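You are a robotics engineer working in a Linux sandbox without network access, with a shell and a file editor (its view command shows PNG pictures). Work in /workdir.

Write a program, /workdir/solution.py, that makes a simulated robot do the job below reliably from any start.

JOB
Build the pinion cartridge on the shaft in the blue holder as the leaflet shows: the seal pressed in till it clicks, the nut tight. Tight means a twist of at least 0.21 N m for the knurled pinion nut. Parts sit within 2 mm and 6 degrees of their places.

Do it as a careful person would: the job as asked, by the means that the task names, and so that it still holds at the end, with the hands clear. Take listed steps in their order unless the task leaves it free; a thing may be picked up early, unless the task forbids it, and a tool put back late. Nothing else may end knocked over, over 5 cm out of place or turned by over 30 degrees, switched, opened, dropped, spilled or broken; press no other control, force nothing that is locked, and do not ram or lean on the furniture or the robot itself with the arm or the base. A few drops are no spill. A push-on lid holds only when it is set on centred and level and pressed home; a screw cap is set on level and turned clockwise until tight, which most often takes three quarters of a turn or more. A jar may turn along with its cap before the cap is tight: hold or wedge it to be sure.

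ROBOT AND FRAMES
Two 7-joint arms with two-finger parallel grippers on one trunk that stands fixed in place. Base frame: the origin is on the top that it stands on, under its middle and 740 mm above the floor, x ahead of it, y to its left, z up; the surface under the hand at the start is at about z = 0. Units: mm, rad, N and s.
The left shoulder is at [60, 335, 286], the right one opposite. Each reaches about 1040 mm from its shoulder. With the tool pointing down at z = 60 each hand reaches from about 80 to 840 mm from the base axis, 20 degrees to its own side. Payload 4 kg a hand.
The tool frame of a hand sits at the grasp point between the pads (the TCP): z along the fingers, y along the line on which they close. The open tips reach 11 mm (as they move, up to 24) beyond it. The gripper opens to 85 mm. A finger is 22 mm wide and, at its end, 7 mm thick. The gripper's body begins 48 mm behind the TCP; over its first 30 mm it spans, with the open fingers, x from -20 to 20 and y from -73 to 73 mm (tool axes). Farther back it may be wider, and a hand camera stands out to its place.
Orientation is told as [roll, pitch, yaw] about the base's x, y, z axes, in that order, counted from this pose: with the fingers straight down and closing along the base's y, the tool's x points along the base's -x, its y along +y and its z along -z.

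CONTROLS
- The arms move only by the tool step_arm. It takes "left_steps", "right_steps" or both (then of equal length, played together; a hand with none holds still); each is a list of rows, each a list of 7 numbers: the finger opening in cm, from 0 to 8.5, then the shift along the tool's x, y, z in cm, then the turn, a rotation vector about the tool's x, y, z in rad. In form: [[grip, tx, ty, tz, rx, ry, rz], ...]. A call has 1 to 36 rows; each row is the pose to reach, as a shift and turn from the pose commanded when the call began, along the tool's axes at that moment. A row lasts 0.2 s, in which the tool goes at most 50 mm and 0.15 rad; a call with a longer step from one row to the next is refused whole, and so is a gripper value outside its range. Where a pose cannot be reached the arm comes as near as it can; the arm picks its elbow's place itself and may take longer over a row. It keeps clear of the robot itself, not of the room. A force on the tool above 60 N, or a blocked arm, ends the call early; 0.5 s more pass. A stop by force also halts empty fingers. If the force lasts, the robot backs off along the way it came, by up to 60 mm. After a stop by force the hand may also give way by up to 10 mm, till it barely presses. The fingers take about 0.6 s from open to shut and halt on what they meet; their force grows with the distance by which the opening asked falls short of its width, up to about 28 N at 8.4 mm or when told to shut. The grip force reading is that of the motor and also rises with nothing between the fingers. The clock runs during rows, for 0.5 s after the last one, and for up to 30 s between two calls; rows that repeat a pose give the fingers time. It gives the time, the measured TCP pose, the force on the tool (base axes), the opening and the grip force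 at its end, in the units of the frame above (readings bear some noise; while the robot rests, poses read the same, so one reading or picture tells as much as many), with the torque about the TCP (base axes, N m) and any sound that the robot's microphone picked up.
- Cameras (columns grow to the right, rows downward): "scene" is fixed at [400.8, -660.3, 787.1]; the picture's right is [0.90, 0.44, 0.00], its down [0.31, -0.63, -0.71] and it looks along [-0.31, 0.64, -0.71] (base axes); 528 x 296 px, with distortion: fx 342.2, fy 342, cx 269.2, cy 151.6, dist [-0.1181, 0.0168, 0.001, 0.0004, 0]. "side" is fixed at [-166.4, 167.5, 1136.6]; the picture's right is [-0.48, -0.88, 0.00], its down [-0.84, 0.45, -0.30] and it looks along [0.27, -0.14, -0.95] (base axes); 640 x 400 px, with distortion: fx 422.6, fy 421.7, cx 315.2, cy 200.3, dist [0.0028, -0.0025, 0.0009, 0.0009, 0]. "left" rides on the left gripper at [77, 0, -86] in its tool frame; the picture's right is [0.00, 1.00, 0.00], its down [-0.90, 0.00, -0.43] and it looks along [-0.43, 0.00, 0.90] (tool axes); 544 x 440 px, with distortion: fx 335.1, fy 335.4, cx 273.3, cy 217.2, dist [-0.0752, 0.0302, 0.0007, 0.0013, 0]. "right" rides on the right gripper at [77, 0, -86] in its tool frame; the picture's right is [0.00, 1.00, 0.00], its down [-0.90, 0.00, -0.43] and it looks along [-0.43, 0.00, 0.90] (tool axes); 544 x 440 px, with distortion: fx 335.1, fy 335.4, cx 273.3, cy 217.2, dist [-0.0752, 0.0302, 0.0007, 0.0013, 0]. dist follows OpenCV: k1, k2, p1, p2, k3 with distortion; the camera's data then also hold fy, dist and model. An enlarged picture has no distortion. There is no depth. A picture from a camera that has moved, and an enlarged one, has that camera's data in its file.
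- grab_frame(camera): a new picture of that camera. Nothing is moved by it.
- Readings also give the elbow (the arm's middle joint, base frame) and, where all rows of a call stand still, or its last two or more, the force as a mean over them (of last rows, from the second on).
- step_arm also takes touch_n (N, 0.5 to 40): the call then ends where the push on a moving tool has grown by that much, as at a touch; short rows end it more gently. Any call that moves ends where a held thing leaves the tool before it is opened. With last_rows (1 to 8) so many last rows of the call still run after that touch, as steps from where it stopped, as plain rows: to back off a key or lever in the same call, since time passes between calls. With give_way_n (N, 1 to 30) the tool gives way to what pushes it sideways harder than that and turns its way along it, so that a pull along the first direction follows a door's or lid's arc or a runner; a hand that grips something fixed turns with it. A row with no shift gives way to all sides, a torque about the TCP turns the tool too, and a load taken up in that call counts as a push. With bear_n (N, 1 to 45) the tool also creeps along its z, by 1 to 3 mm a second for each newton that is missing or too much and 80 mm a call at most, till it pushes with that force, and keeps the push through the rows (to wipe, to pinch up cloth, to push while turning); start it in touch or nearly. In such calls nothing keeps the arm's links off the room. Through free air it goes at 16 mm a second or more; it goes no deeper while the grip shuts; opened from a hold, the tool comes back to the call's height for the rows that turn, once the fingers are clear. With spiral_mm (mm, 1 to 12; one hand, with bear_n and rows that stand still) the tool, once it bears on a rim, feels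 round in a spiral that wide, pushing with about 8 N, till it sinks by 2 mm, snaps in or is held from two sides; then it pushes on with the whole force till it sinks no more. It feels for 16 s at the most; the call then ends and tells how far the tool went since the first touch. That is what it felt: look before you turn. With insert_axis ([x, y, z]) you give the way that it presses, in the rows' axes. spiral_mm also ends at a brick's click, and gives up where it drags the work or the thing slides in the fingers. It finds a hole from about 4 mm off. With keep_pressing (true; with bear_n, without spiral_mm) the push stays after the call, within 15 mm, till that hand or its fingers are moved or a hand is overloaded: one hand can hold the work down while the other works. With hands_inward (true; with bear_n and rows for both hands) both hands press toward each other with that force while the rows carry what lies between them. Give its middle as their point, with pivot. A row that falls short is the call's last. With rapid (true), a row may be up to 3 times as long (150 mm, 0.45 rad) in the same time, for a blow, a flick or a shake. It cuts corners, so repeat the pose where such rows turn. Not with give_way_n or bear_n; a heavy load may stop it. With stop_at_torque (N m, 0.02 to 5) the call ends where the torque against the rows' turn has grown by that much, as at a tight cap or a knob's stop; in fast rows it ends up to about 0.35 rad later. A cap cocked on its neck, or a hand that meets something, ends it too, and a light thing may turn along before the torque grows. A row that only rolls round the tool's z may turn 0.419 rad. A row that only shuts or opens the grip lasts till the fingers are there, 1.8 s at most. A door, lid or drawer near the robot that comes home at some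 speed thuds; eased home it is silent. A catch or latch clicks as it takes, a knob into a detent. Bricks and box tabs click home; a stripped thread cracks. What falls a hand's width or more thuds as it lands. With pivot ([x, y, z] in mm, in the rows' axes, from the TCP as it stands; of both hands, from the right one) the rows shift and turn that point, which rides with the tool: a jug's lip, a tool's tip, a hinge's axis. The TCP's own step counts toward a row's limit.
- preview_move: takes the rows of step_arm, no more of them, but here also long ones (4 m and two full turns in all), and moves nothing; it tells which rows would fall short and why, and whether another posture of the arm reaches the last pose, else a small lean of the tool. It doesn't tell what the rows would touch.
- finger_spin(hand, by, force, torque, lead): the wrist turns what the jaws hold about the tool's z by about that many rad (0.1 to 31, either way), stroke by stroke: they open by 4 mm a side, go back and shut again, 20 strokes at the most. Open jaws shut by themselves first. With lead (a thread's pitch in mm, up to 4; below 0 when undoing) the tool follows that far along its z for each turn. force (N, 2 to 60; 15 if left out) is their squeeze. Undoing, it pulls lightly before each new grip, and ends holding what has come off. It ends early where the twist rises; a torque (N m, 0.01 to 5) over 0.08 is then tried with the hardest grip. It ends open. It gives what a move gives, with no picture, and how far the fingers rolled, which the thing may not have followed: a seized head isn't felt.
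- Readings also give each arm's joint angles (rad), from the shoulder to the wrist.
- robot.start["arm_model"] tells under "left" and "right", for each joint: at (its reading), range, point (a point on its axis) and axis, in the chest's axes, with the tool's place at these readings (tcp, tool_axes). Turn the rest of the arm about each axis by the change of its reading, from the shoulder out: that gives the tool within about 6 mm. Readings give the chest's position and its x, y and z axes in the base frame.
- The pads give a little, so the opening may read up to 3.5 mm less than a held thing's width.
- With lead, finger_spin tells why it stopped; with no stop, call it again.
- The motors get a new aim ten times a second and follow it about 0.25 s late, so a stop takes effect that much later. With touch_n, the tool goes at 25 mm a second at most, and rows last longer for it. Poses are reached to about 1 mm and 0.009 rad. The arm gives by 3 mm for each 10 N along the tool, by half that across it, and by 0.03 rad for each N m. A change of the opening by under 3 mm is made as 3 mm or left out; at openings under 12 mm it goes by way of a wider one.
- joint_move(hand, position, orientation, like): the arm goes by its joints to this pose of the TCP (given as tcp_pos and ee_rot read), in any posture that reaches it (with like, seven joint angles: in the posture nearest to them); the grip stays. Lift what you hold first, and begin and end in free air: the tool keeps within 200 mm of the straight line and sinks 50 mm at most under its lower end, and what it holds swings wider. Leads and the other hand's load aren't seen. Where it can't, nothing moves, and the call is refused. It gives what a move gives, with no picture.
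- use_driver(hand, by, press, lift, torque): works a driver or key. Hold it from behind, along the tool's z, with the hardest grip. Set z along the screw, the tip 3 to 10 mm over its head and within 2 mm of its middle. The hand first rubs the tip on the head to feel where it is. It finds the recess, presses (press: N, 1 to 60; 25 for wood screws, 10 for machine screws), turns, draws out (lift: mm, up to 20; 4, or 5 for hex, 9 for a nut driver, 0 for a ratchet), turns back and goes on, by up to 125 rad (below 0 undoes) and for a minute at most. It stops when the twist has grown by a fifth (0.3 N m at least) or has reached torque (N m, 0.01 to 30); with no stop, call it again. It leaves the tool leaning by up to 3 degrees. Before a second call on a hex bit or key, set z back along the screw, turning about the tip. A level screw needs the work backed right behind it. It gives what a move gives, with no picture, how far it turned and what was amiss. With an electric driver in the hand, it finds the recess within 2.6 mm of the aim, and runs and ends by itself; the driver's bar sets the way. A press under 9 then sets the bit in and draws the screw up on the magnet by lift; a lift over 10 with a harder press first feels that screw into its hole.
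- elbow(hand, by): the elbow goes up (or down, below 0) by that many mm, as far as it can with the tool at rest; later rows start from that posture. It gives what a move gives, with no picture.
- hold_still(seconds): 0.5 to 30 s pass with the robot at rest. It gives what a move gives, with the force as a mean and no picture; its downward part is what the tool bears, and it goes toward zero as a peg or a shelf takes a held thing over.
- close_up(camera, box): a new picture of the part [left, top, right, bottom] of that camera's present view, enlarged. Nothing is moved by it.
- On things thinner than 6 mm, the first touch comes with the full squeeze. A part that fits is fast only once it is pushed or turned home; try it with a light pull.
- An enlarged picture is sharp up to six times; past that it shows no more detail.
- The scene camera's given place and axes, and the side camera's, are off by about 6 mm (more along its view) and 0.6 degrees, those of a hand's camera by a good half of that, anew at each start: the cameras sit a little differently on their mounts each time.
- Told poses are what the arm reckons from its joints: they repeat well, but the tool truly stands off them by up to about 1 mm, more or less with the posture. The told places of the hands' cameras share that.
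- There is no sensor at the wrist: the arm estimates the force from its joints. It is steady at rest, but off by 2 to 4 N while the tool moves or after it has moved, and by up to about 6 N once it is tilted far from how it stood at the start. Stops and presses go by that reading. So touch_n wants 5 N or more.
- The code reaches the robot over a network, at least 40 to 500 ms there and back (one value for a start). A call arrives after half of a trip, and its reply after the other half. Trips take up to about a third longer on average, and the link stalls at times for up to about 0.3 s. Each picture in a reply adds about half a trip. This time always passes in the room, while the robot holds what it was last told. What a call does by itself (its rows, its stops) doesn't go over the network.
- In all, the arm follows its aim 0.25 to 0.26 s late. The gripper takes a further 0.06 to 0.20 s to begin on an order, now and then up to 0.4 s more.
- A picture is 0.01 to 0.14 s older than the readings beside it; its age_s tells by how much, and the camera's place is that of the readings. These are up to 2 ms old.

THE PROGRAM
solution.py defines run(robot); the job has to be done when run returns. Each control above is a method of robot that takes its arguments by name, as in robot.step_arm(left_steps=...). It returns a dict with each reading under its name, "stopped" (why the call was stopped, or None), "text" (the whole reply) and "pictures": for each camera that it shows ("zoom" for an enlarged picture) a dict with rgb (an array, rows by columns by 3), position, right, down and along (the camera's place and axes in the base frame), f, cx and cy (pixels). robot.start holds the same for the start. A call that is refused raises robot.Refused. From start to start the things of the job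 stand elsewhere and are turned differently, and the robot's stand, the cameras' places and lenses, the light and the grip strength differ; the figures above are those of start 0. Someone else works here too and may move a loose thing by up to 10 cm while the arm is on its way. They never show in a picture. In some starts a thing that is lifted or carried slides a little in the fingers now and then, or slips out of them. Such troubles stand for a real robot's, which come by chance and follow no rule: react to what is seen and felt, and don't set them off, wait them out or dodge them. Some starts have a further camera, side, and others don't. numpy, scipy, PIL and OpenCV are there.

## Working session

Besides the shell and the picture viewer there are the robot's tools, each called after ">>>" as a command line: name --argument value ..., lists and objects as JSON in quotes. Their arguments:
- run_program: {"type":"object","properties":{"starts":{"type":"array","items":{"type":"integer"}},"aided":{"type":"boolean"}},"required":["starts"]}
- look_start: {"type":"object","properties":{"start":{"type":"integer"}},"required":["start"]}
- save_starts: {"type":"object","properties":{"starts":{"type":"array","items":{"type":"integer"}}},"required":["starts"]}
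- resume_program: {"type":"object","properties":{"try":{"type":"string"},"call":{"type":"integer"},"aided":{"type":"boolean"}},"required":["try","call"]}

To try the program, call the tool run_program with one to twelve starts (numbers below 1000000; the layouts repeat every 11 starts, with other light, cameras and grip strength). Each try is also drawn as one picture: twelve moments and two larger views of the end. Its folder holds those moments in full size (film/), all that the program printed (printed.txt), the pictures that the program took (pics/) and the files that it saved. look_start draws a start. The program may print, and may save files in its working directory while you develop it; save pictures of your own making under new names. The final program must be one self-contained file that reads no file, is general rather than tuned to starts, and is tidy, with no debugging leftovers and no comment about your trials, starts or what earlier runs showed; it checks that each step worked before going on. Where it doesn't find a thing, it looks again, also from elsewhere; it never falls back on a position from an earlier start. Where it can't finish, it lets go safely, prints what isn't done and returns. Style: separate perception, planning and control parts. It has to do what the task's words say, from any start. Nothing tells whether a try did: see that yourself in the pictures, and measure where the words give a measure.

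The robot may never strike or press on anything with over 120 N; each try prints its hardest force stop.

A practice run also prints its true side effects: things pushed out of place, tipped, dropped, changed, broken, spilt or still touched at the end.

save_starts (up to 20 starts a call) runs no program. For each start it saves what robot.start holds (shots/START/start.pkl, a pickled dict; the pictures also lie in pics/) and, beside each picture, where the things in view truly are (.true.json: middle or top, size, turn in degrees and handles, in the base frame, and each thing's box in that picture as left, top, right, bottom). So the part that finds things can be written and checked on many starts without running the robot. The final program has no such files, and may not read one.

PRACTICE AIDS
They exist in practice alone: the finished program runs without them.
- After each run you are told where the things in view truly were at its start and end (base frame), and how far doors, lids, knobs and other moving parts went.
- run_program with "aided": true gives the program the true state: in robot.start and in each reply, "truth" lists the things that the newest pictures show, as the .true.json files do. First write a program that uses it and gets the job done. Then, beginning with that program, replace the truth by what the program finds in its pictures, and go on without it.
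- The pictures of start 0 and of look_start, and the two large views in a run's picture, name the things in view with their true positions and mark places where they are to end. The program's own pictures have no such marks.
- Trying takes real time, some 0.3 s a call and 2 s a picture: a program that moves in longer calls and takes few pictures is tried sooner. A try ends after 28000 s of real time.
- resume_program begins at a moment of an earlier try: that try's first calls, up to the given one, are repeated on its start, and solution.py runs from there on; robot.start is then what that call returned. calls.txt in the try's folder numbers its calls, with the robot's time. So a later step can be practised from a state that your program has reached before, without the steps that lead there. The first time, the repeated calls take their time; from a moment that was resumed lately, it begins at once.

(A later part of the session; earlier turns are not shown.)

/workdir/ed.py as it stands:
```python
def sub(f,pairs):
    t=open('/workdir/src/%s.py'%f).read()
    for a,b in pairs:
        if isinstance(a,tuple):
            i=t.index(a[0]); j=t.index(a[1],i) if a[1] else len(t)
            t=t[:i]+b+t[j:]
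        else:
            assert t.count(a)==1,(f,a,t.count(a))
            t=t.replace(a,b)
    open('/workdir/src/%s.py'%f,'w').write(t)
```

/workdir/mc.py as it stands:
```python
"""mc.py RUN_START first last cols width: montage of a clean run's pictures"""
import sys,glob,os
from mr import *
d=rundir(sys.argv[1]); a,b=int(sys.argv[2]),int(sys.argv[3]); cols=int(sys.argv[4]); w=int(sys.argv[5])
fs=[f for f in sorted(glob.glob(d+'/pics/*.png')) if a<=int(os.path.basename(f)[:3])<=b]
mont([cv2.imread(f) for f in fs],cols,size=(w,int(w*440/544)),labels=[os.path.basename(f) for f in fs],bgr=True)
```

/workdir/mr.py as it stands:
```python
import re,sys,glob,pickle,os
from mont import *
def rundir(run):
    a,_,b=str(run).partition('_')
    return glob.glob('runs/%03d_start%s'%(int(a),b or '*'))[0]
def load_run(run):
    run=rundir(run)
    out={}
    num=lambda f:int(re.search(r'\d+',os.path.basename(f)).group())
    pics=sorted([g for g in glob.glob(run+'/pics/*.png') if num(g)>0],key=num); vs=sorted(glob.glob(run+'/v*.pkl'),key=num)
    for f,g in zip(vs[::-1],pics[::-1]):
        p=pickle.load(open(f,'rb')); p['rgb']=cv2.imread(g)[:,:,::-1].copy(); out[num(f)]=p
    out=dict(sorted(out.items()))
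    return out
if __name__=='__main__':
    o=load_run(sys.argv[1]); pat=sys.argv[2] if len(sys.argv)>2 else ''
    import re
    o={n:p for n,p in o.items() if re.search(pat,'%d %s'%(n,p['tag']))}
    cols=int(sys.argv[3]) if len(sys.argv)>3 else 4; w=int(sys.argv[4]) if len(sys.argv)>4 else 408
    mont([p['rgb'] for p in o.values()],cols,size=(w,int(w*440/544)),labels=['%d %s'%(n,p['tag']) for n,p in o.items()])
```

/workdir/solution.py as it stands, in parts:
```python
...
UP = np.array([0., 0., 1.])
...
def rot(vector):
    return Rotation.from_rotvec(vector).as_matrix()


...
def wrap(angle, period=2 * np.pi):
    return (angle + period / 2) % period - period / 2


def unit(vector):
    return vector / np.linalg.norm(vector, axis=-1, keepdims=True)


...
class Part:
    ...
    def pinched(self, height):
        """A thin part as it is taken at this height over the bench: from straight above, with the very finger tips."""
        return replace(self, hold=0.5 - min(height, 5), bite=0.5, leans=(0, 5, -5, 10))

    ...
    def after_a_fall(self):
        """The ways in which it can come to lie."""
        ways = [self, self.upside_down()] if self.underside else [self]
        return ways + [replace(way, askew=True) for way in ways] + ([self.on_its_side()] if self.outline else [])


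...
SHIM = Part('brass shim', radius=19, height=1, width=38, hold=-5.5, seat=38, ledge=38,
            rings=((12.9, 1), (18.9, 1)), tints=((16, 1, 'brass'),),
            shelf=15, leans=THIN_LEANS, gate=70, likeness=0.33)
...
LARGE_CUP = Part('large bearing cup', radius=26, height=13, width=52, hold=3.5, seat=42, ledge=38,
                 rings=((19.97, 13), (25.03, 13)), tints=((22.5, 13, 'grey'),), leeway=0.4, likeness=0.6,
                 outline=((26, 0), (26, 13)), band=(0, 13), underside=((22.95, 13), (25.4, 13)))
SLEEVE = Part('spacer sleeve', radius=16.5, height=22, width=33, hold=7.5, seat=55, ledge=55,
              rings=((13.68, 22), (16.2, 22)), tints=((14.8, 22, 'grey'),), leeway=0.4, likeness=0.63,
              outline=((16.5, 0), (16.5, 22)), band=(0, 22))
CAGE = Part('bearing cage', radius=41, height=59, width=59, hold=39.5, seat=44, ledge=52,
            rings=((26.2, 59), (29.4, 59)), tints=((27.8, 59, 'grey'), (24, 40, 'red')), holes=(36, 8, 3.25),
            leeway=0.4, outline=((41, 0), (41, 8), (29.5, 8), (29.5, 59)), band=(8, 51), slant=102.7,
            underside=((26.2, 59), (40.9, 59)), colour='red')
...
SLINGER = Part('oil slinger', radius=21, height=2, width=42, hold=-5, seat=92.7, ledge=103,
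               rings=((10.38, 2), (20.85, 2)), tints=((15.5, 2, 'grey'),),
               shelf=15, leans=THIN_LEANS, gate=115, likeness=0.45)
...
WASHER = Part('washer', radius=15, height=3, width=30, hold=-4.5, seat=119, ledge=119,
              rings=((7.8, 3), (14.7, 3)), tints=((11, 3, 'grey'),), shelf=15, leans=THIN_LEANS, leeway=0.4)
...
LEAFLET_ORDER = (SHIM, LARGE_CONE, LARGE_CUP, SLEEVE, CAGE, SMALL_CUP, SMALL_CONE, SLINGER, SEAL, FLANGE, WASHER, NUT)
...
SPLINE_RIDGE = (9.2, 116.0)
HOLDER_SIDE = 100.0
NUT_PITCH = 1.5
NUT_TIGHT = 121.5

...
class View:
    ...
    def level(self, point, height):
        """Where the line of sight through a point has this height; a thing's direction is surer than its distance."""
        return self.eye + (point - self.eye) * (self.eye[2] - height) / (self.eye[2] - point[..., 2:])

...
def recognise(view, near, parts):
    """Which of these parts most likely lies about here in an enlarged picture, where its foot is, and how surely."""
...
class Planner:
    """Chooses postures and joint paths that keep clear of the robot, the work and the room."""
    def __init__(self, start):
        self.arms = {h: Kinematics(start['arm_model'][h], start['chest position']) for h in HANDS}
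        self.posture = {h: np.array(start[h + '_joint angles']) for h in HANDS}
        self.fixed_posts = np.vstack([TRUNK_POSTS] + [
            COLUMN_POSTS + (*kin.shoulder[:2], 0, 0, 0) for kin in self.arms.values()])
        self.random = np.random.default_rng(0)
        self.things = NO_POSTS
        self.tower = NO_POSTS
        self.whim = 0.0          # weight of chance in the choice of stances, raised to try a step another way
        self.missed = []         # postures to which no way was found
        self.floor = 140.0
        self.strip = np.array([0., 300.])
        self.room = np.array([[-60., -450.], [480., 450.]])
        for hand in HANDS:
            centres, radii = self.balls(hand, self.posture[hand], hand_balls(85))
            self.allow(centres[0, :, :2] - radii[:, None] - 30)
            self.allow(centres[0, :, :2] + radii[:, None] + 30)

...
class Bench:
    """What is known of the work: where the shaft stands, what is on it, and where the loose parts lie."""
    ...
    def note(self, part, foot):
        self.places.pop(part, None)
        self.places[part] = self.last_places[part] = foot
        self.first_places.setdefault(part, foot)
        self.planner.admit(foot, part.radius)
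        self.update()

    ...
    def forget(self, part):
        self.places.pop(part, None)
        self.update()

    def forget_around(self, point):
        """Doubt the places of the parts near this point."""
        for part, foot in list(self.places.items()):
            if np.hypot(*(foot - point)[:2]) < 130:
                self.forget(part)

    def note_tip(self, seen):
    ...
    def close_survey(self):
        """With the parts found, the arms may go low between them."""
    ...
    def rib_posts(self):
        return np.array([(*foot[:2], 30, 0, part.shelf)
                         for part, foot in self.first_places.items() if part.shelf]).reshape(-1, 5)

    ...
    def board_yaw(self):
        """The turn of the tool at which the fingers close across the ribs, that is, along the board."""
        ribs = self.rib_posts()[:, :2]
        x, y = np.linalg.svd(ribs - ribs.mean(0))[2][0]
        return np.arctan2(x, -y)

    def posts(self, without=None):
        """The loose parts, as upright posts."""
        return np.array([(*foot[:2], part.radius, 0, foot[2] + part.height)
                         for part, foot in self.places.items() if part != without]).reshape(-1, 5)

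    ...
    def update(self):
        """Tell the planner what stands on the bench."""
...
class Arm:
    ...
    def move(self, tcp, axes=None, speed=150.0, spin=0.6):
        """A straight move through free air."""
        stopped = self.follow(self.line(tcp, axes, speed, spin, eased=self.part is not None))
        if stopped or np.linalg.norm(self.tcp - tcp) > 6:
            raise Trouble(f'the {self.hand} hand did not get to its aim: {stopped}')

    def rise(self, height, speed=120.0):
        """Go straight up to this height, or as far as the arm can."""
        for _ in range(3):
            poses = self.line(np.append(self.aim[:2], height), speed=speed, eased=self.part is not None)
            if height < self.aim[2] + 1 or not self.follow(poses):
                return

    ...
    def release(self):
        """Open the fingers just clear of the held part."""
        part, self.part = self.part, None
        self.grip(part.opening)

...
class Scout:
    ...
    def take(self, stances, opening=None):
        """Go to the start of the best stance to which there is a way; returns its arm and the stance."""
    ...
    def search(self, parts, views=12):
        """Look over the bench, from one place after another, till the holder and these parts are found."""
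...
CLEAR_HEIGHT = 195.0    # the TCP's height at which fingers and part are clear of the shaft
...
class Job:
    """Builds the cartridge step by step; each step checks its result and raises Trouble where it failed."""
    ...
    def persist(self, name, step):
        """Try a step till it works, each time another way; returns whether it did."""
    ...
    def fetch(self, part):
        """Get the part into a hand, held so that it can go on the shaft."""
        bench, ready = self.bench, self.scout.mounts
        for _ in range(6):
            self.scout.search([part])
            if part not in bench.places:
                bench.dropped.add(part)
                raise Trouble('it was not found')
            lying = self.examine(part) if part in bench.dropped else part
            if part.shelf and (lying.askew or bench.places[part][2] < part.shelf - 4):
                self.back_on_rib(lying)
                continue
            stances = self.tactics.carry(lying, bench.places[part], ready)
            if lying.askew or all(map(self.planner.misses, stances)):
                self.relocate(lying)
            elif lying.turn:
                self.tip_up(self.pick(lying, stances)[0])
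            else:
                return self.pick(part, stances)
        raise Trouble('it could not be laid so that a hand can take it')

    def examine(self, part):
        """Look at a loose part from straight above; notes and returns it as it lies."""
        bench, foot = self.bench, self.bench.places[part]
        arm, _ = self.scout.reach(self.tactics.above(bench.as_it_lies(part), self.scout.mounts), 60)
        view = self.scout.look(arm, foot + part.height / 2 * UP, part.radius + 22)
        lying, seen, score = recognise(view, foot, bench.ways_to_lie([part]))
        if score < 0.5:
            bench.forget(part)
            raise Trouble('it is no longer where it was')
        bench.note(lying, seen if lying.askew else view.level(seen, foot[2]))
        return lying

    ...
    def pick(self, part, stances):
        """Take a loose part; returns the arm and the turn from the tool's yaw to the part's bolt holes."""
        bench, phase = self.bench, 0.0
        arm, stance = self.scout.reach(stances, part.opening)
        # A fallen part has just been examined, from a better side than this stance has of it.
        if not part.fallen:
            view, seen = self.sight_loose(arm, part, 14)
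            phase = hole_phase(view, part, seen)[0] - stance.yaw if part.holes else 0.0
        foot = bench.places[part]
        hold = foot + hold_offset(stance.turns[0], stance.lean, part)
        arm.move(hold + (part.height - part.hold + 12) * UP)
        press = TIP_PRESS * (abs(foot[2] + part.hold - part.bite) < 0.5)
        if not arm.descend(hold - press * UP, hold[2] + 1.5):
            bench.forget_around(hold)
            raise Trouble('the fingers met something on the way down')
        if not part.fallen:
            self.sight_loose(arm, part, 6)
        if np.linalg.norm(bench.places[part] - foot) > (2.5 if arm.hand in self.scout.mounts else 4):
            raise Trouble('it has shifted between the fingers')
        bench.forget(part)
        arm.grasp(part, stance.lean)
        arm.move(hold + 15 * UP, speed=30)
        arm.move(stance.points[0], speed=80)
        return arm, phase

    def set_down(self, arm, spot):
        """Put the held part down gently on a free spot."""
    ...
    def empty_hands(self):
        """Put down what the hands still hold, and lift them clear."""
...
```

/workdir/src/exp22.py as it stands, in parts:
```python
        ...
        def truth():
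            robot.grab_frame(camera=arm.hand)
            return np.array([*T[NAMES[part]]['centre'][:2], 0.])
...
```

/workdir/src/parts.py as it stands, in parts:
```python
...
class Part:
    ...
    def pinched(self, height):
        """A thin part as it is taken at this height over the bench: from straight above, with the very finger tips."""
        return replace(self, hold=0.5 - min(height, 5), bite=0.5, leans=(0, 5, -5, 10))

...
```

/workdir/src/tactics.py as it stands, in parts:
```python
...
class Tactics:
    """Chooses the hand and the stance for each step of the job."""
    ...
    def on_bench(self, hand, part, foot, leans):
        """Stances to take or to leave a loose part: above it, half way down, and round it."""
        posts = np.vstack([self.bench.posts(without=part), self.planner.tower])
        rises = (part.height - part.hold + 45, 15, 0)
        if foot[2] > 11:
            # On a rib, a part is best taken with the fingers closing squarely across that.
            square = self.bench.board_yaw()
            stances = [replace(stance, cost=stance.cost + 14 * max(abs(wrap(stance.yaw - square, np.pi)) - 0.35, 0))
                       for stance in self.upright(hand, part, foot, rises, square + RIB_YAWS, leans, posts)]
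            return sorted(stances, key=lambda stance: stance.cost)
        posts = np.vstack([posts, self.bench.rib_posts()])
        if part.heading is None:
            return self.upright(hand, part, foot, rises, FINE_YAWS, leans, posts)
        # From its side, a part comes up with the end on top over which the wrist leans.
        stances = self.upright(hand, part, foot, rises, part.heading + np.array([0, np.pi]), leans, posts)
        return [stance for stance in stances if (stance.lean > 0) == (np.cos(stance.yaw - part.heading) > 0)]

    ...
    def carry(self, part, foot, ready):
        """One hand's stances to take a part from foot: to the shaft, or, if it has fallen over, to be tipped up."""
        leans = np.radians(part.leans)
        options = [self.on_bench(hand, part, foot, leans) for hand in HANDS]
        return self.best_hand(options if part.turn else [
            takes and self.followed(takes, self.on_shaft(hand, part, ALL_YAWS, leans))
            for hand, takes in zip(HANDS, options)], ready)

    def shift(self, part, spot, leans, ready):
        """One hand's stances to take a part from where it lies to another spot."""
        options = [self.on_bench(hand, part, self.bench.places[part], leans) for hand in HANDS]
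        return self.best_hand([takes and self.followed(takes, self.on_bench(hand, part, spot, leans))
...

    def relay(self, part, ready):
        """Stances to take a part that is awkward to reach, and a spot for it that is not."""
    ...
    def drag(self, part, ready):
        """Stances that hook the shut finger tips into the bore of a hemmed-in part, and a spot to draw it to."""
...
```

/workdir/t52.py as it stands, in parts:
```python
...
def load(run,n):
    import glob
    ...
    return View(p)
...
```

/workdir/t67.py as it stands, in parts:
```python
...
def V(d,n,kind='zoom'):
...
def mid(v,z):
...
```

View /workdir/m1.png

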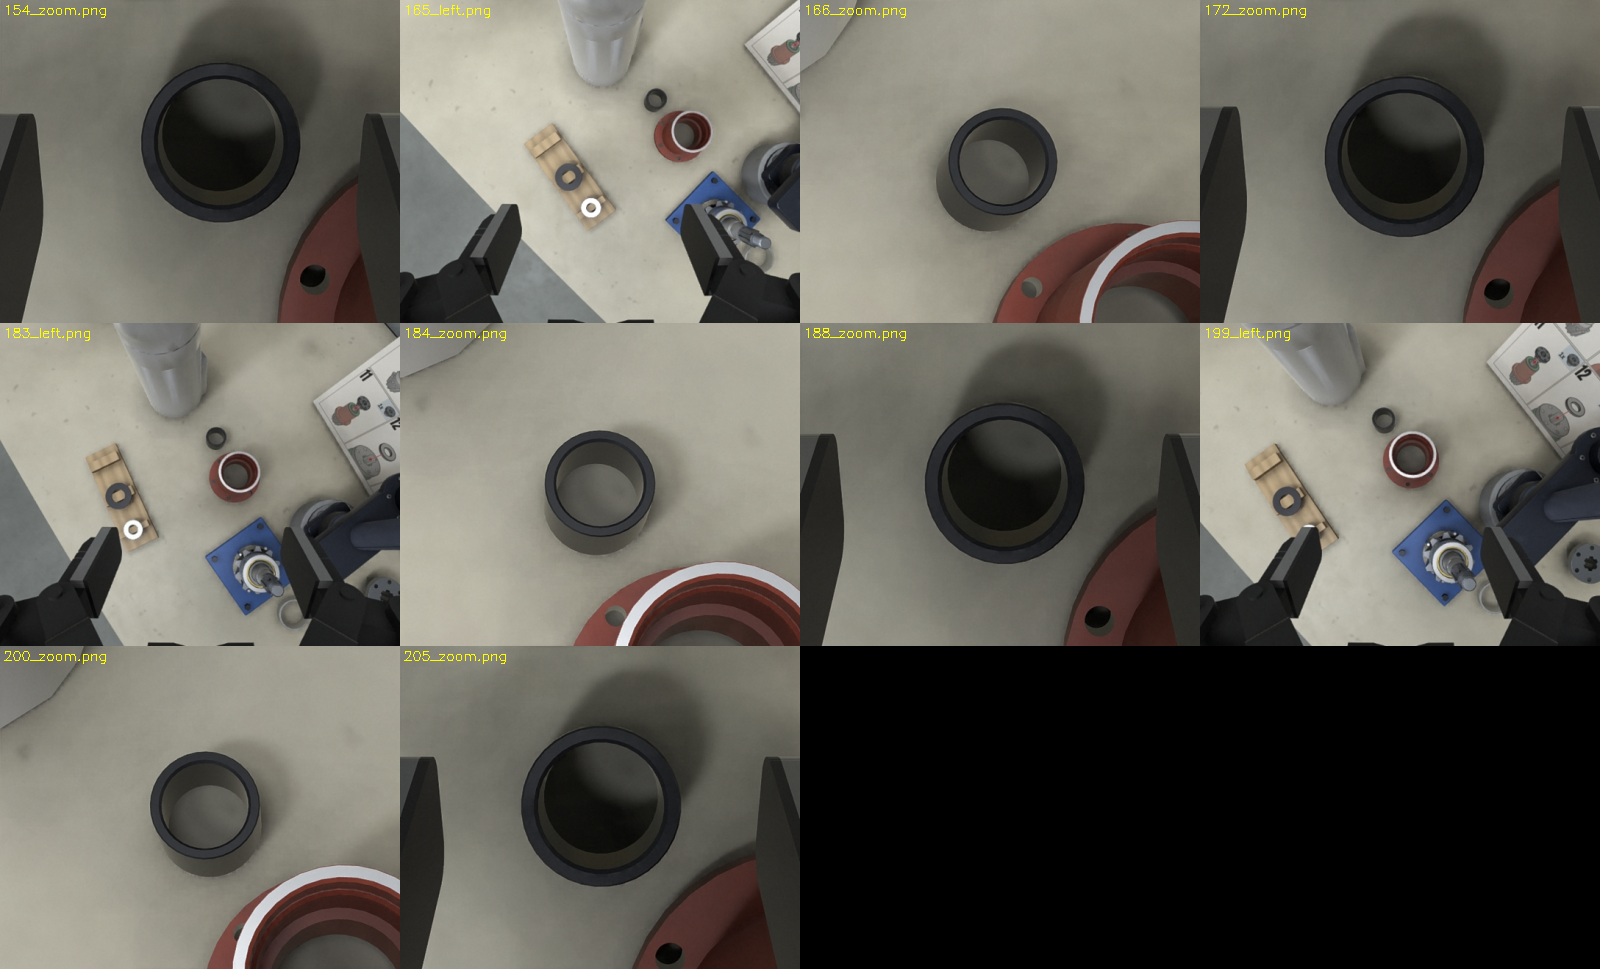

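View /workdir/runs/068_start5001/film.png

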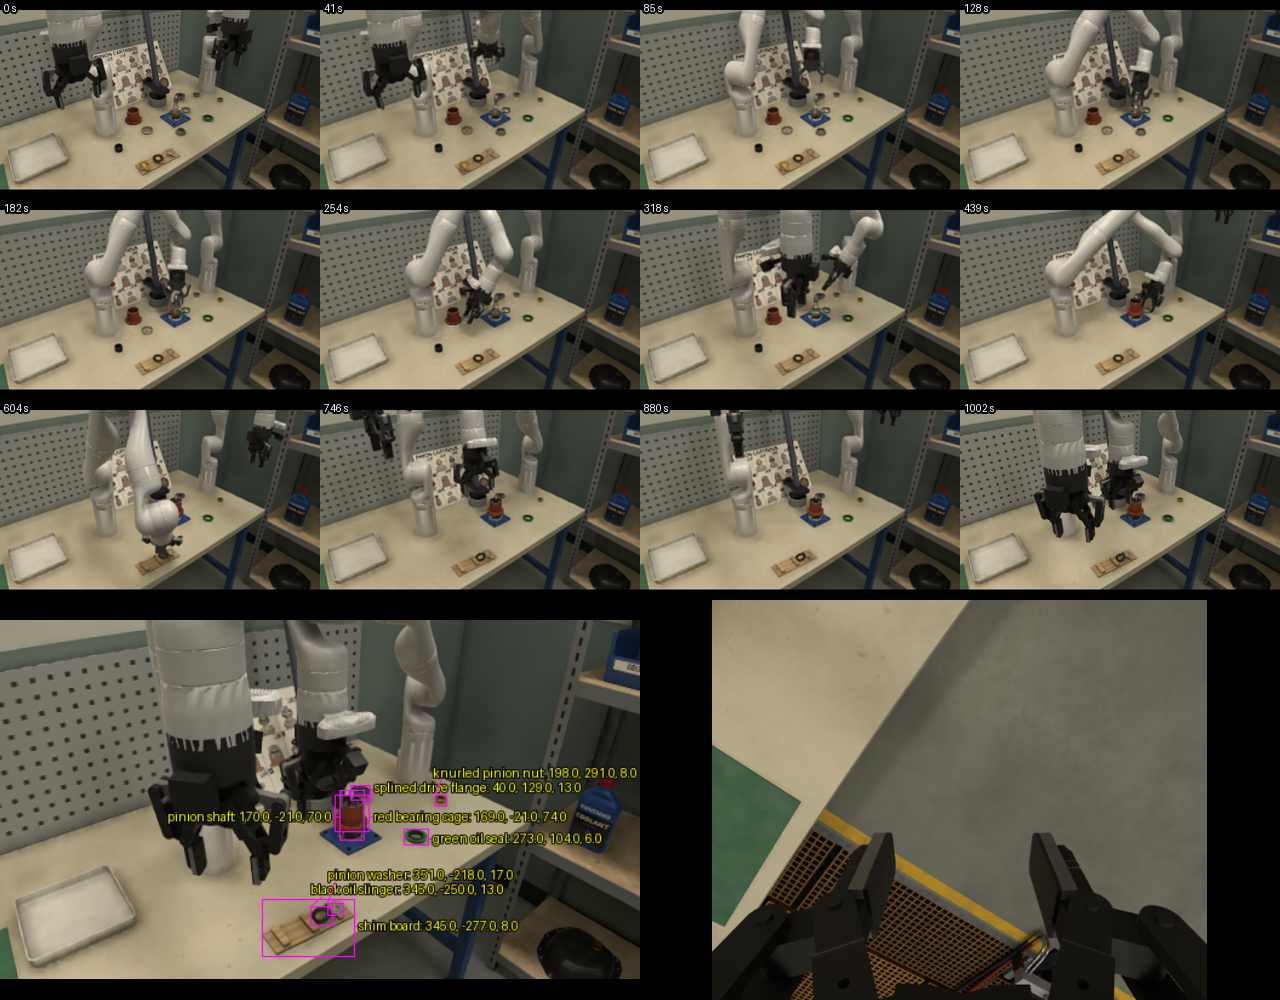

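```bash
cd /workdir && python3 mc.py 68_5001 340 480 5 384 && sed -n 305,356p runs/068_start5001/calls.txt | awk '{printf "%s:%s:%s ", $1,$2,$4}'
```

```text
305:556.4:step_arm 306:557.8:step_arm 307:559.5:step_arm 308:562.0:step_arm 309:564.0:joint_move 310:566.4:joint_move 311:567.6:hold_still 312:567.9:grab_frame 313:569.0:close_up 314:573.4:step_arm 315:576.0:joint_move 316:577.2:hold_still 317:577.5:close_up 318:580.6:step_arm 319:582.4:joint_move 320:585.5:joint_move 321:600.0:joint_move 322:603.0:joint_move 323:604.2:hold_still 324:604.5:close_up 325:605.9:step_arm 326:607.8:step_arm 327:609.2:step_arm 328:610.6:step_arm 329:612.0:step_arm 330:614.1:step_arm 331:616.3:step_arm 332:618.1:joint_move 333:619.4:hold_still 334:619.6:grab_frame 335:620.6:close_up 336:624.0:step_arm 337:626.7:joint_move 338:627.9:hold_still 339:628.2:close_up 340:631.5:step_arm 341:634.1:joint_move 342:637.4:joint_move 343:638.7:joint_move 344:639.9:hold_still 345:640.2:close_up 346:641.6:step_arm 347:643.7:step_arm 348:644.8:step_arm 349:646.0:hold_still 350:646.3:close_up 351:648.3:step_arm 352:650.5:step_arm 353:652.9:step_arm 354:654.8:joint_move 355:656.0:hold_still 356:656.2:grab_frame 
```

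View /workdir/m.png

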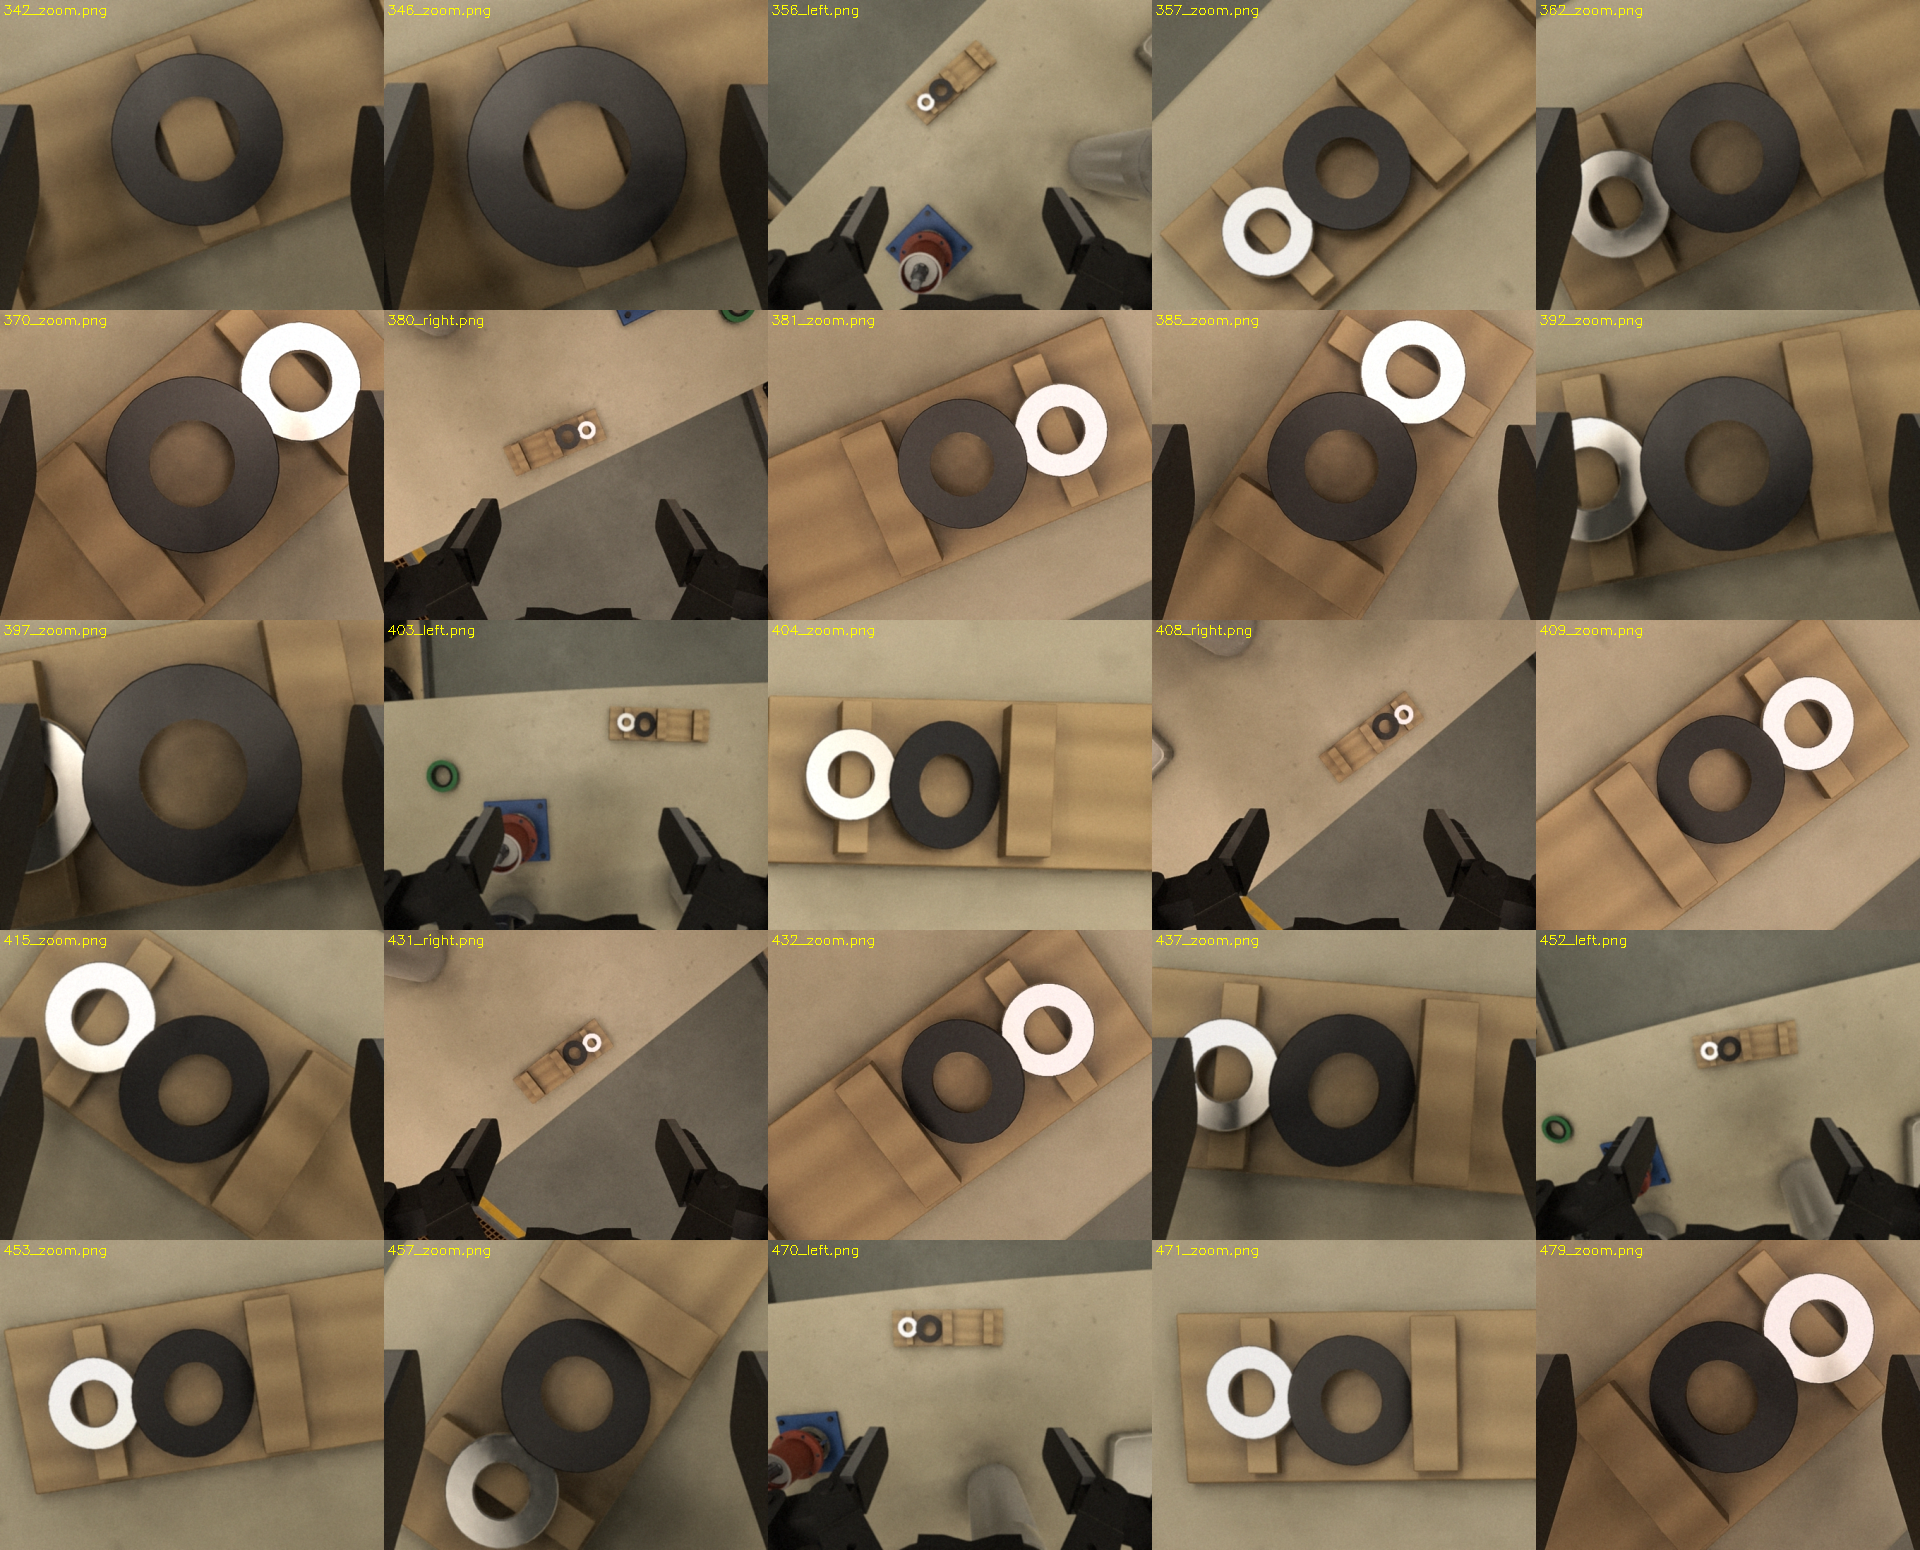

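```bash
cd /workdir && python3 - <<'E'
from ed import sub
sub('parts',[("HOLDER_SIDE = 100.0\n","HOLDER_SIDE = 100.0\nBETWEEN_RIBS = 12.0     # about the height of a thin part that has slid off its rib and lies on the board\n")])
sub('bench',[("""            if np.hypot(*(foot - point)[:2]) < 130:
                self.forget(part)
""","""            if np.hypot(*(foot - point)[:2]) < 190:
                self.forget(part)

    def lost(self):
        \"\"\"The loose parts that have been seen, but whose places are in doubt.\"\"\"
        return [part for part in self.first_places if part not in self.places and part not in self.fitted]
"""),
("""    def posts(self, without=None):
""","""    def off_rib(self, foot):
        \"\"\"How far this point is from the middle of the nearest rib: along that rib, and along the board.\"\"\"
        offsets = (foot[:2] - self.rib_posts()[:, :2]) @ rot(self.board_yaw() * UP)[:2, :2]
        return offsets[np.abs(offsets[:, 1]).argmin()]

    def between_ribs(self, foot, askew):
        \"\"\"Whether a thin part with its foot here lies on the board, but not squarely on a rib.\"\"\"
        aside, along = np.abs(self.off_rib(foot))
        return aside < 22 and 9 - 4 * askew < along < 33

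    def clear_of_rib(self, foot):
        \"\"\"The place to take a part that lies between ribs: as far off the nearer one as the pads' width allows.\"\"\"
        along = self.off_rib(foot)[1]
        return foot + np.sign(along) * np.clip(23 - abs(along), 0, 8) * rot(self.board_yaw() * UP)[:, 1]

    def posts(self, without=None):
""")])
sub('tactics',[("""            # On a rib, a part is best taken with the fingers closing squarely across that.
            square = self.bench.board_yaw()
            stances = [replace(stance, cost=stance.cost + 14 * max(abs(wrap(stance.yaw - square, np.pi)) - 0.35, 0))
""","""            # The fingers close squarely across a rib that a part lies on, and along ribs that it lies between.
            turn, slack = (np.pi / 2, 0) if foot[2] < BETWEEN_RIBS + 1 else (0, 0.35)
            square = self.bench.board_yaw() + turn
            stances = [replace(stance, cost=stance.cost + 14 * max(abs(wrap(stance.yaw - square, np.pi)) - slack, 0))
""")])
sub('job',[("""        for _ in range(6):
            self.scout.search([part])
""","""        if any(other != part for other in bench.lost()):
            self.scout.search(bench.lost(), views=4)
        for _ in range(6):
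            self.scout.search([part])
"""),
("""        bench.note(lying, seen if lying.askew else view.level(seen, foot[2]))
""","""        if part.shelf and bench.between_ribs(seen, lying.askew):
            lying, seen = replace(lying, askew=True), bench.clear_of_rib(view.level(seen, BETWEEN_RIBS))
        bench.note(lying, seen if lying.askew else view.level(seen, foot[2]))
"""),
("""            bench.forget_around(hold)
""","""            bench.forget_around(hold)
            self.planner.missed.append(stance.postures[0])
""")])
sub('plan',[("# postures to which no way was found","# postures that proved to be blocked")])
t=open('src/exp25.py').read()
open('src/exp26.py','w').write('''
def stage(job, robot, part, along, aside=0):
    """Drop a thin part on the board at an offset toward its neighbour."""
    bench = job.bench
    arm, _ = job.fetch(part)
    way = unit(bench.first_places[WASHER] - bench.first_places[SHIM])
    spot = bench.first_places[part] + along * way + aside * np.cross(UP, way) + 10 * UP
    _, stance = job.scout.take(job.tactics.on_bench(arm.hand, replace(part, play=2), spot + 12 * UP, [arm.lean]))
    arm.move(stance.points[2] - 9 * UP)
    arm.release()
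    arm.move(stance.points[0])
    arm.rise(CLEAR_HEIGHT)
    bench.last_places[part] = spot
    bench.dropped.add(part)


def crowd(job, robot, part, spot):
    bench = job.bench
    old = bench.places[part]
    arm, _ = job.fetch(part)
    job.set_down(arm, np.array(spot, float))
    arm.rise(CLEAR_HEIGHT)
    bench.note(part, old)


def run(robot):
    robot = spy(robot)
    job = Job(robot)
    job.persist('survey', job.survey)
    bench = job.bench
    for part, how in CASES[min(CASES, key=lambda y: abs(y - robot.start['right_tcp_pos'][1]))]:
        try:
            if how == 'crowd':
                crowd(job, robot, CAGE, (53, -141, 0))
                bench.fitted.append(LARGE_CUP)
                bench.fitted.pop()
            else:
                stage(job, robot, part, *how)
        except Trouble as e:
            log('TROUBLE laying', part.name, e)
            job.empty_hands()
        log('CASE', part.name, how, robot.n)

        def step():
            arm, _ = job.fetch(part)
            job.set_down(arm, bench.first_places[part])
        ok = job.persist('recover', step)
        t = robot.truth[NAMES[part]]
        log('RESULT', part.name, how, ok, robot.n, t['centre'], t['tilt'])
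        bench.dropped.discard(part)


ATTEMPTS = 3
CASES = {-573: [(SLEEVE, 'crowd')], -397.9: [(SLINGER, (27,)), (WASHER, (-11,))],
         -514.6: [(SLINGER, (-14, 4)), (SHIM, (24,))], -478.6: [(SHIM, (13,)), (WASHER, (-25, -5))],
         -396.4: [(WASHER, (12,)), (SLINGER, (-27, 6))]}
''')
E
python3 build.py dbg "" exp26 && python3 -c "import ast;ast.parse(open('solution.py').read())" && cat > t73.py <<'E'
from t67 import *
import pickle
from tactics import *
ck=pickle.load(open('runs/065_start179/ck_1.pk','rb'))
def make(ck):
    pl=Planner(ck['start']); b=Bench(pl); by={p.name:p for p in LEAFLET_ORDER}
    b.tip,b.holder_yaw=ck['tip'],ck['hy']
    b.places,b.first_places,b.last_places=({by[n]:f for n,f in ck[k].items()} for k in ('places','first','last'))
    b.close_survey(); pl.room=ck['room']; b.update(); return pl,b,Tactics(pl,b)
pl,b,t=make(ck)
b.first_places.update({SHIM:np.array([341.,-322,15]),SLINGER:np.array([345.,-260,15]),WASHER:np.array([349.,-202,15])})
for n in (362,385,415,437,457,479):
    v=V('68_5001',n); p,f,s=recognise(v,mid(v,14)*[1,1,0],SLINGER.after_a_fall())
    print(n,p.askew,f.round(1),round(s,2),b.off_rib(f).round(1),b.between_ribs(f,p.askew))
for s in (178,179,180,182,184,188):
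    pl,b,t=make(pickle.load(open(f'runs/065_start{s}/ck_1.pk','rb')))
    way=unit(b.first_places[WASHER]-b.first_places[SHIM]); o=[]
    for part,al in ((SLINGER,28),(SHIM,-15),(WASHER,-12)):
        rib=b.first_places[part]; f=b.clear_of_rib(rib+al*way-3*UP); p=replace(part,askew=True).pinched(12); b.note(p,f)
        st=t.shift(p,rib,np.radians(p.leans),()); best=min(st,key=lambda s:s.cost) if st else None
        o.append((round((f-rib)@way),len(st),best and round(np.degrees(wrap(best.yaw-b.board_yaw(),np.pi))),best and round(best.cost,1))); b.note(part,rib)
    print(s,o)
pl,b,t=make(pickle.load(open('runs/065_start178/ck_1.pk','rb')))
b.forget(LARGE_CUP); b.note(CAGE,np.array([53.,-147,0])); st=t.carry(SLEEVE,b.places[SLEEVE],()); print('sleeve',len(st),[(s.hand,round(np.degrees(s.yaw)),round(s.cost,1)) for s in st[:4]])
if not st: print([len(x[0]) for x in (t.relay(SLEEVE,()),t.drag(SLEEVE,()))])
E
timeout 100 python3 t73.py
```

```text
362 False [ 344.1 -237.    10.5] 0.79 [-2.5 22.9] True
385 False [ 344.2 -232.1   10.9] 0.8 [-2.7 27.8] True
415 True [ 344.  -247.     6.2] 0.7 [-1.9 12.9] True
437 True [ 343.  -248.1    6.3] 0.66 [-2.8 11.7] True
457 True [ 341.3 -249.7    5.8] 0.62 [-4.4 10. ] True
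479 True [ 343.2 -245.2    7.2] 0.71 [-2.8 14.6] True
178 [(28, 160, -90, np.float64(1.9)), (-23, 160, -90, np.float64(1.7)), (-20, 160, -90, np.float64(2.3))]
179 [(28, 160, -90, np.float64(1.9)), (-23, 160, -90, np.float64(1.7)), (-20, 160, -90, np.float64(2.3))]
180 [(28, 117, -90, np.float64(4.1)), (-23, 159, -90, np.float64(3.0)), (-20, 0, None, None)]
182 [(28, 160, -90, np.float64(1.7)), (-23, 160, -90, np.float64(1.8)), (-20, 160, -90, np.float64(2.0))]
184 [(28, 160, -90, np.float64(1.8)), (-23, 160, -90, np.float64(1.9)), (-20, 160, -90, np.float64(2.1))]
188 [(28, 125, -90, np.float64(3.3)), (-23, 104, -90, np.float64(3.5)), (-20, 0, None, None)]
sleeve 35 [('left', 90, np.float64(4.0)), ('left', 90, np.float64(4.3)), ('left', 100, np.float64(4.5)), ('left', 90, np.float64(4.5))]
```

```bash
cd /workdir && sed -i 's/bite=0.5, leans=(0, 5, -5, 10))/bite=0.5, leans=(0, 5, -5, 10, 17, 24))/' src/parts.py && timeout 100 python3 t73.py | tail -7 && python3 build.py dbg "" exp26
```

```text
178 [(28, 240, -90, np.float64(1.9)), (-23, 240, -90, np.float64(1.7)), (-20, 240, -90, np.float64(2.3))]
179 [(28, 240, -90, np.float64(1.9)), (-23, 240, -90, np.float64(1.7)), (-20, 240, -90, np.float64(2.3))]
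180 [(28, 179, -90, np.float64(4.1)), (-23, 239, -90, np.float64(3.0)), (-20, 40, -90, np.float64(11.1))]
182 [(28, 240, -90, np.float64(1.7)), (-23, 240, -90, np.float64(1.8)), (-20, 240, -90, np.float64(2.0))]
184 [(28, 240, -90, np.float64(1.8)), (-23, 240, -90, np.float64(1.9)), (-20, 240, -90, np.float64(2.1))]
188 [(28, 199, -90, np.float64(3.3)), (-23, 173, -90, np.float64(3.5)), (-20, 40, -90, np.float64(8.2))]
sleeve 35 [('left', 90, np.float64(4.0)), ('left', 90, np.float64(4.3)), ('left', 100, np.float64(4.5)), ('left', 90, np.float64(4.5))]
```

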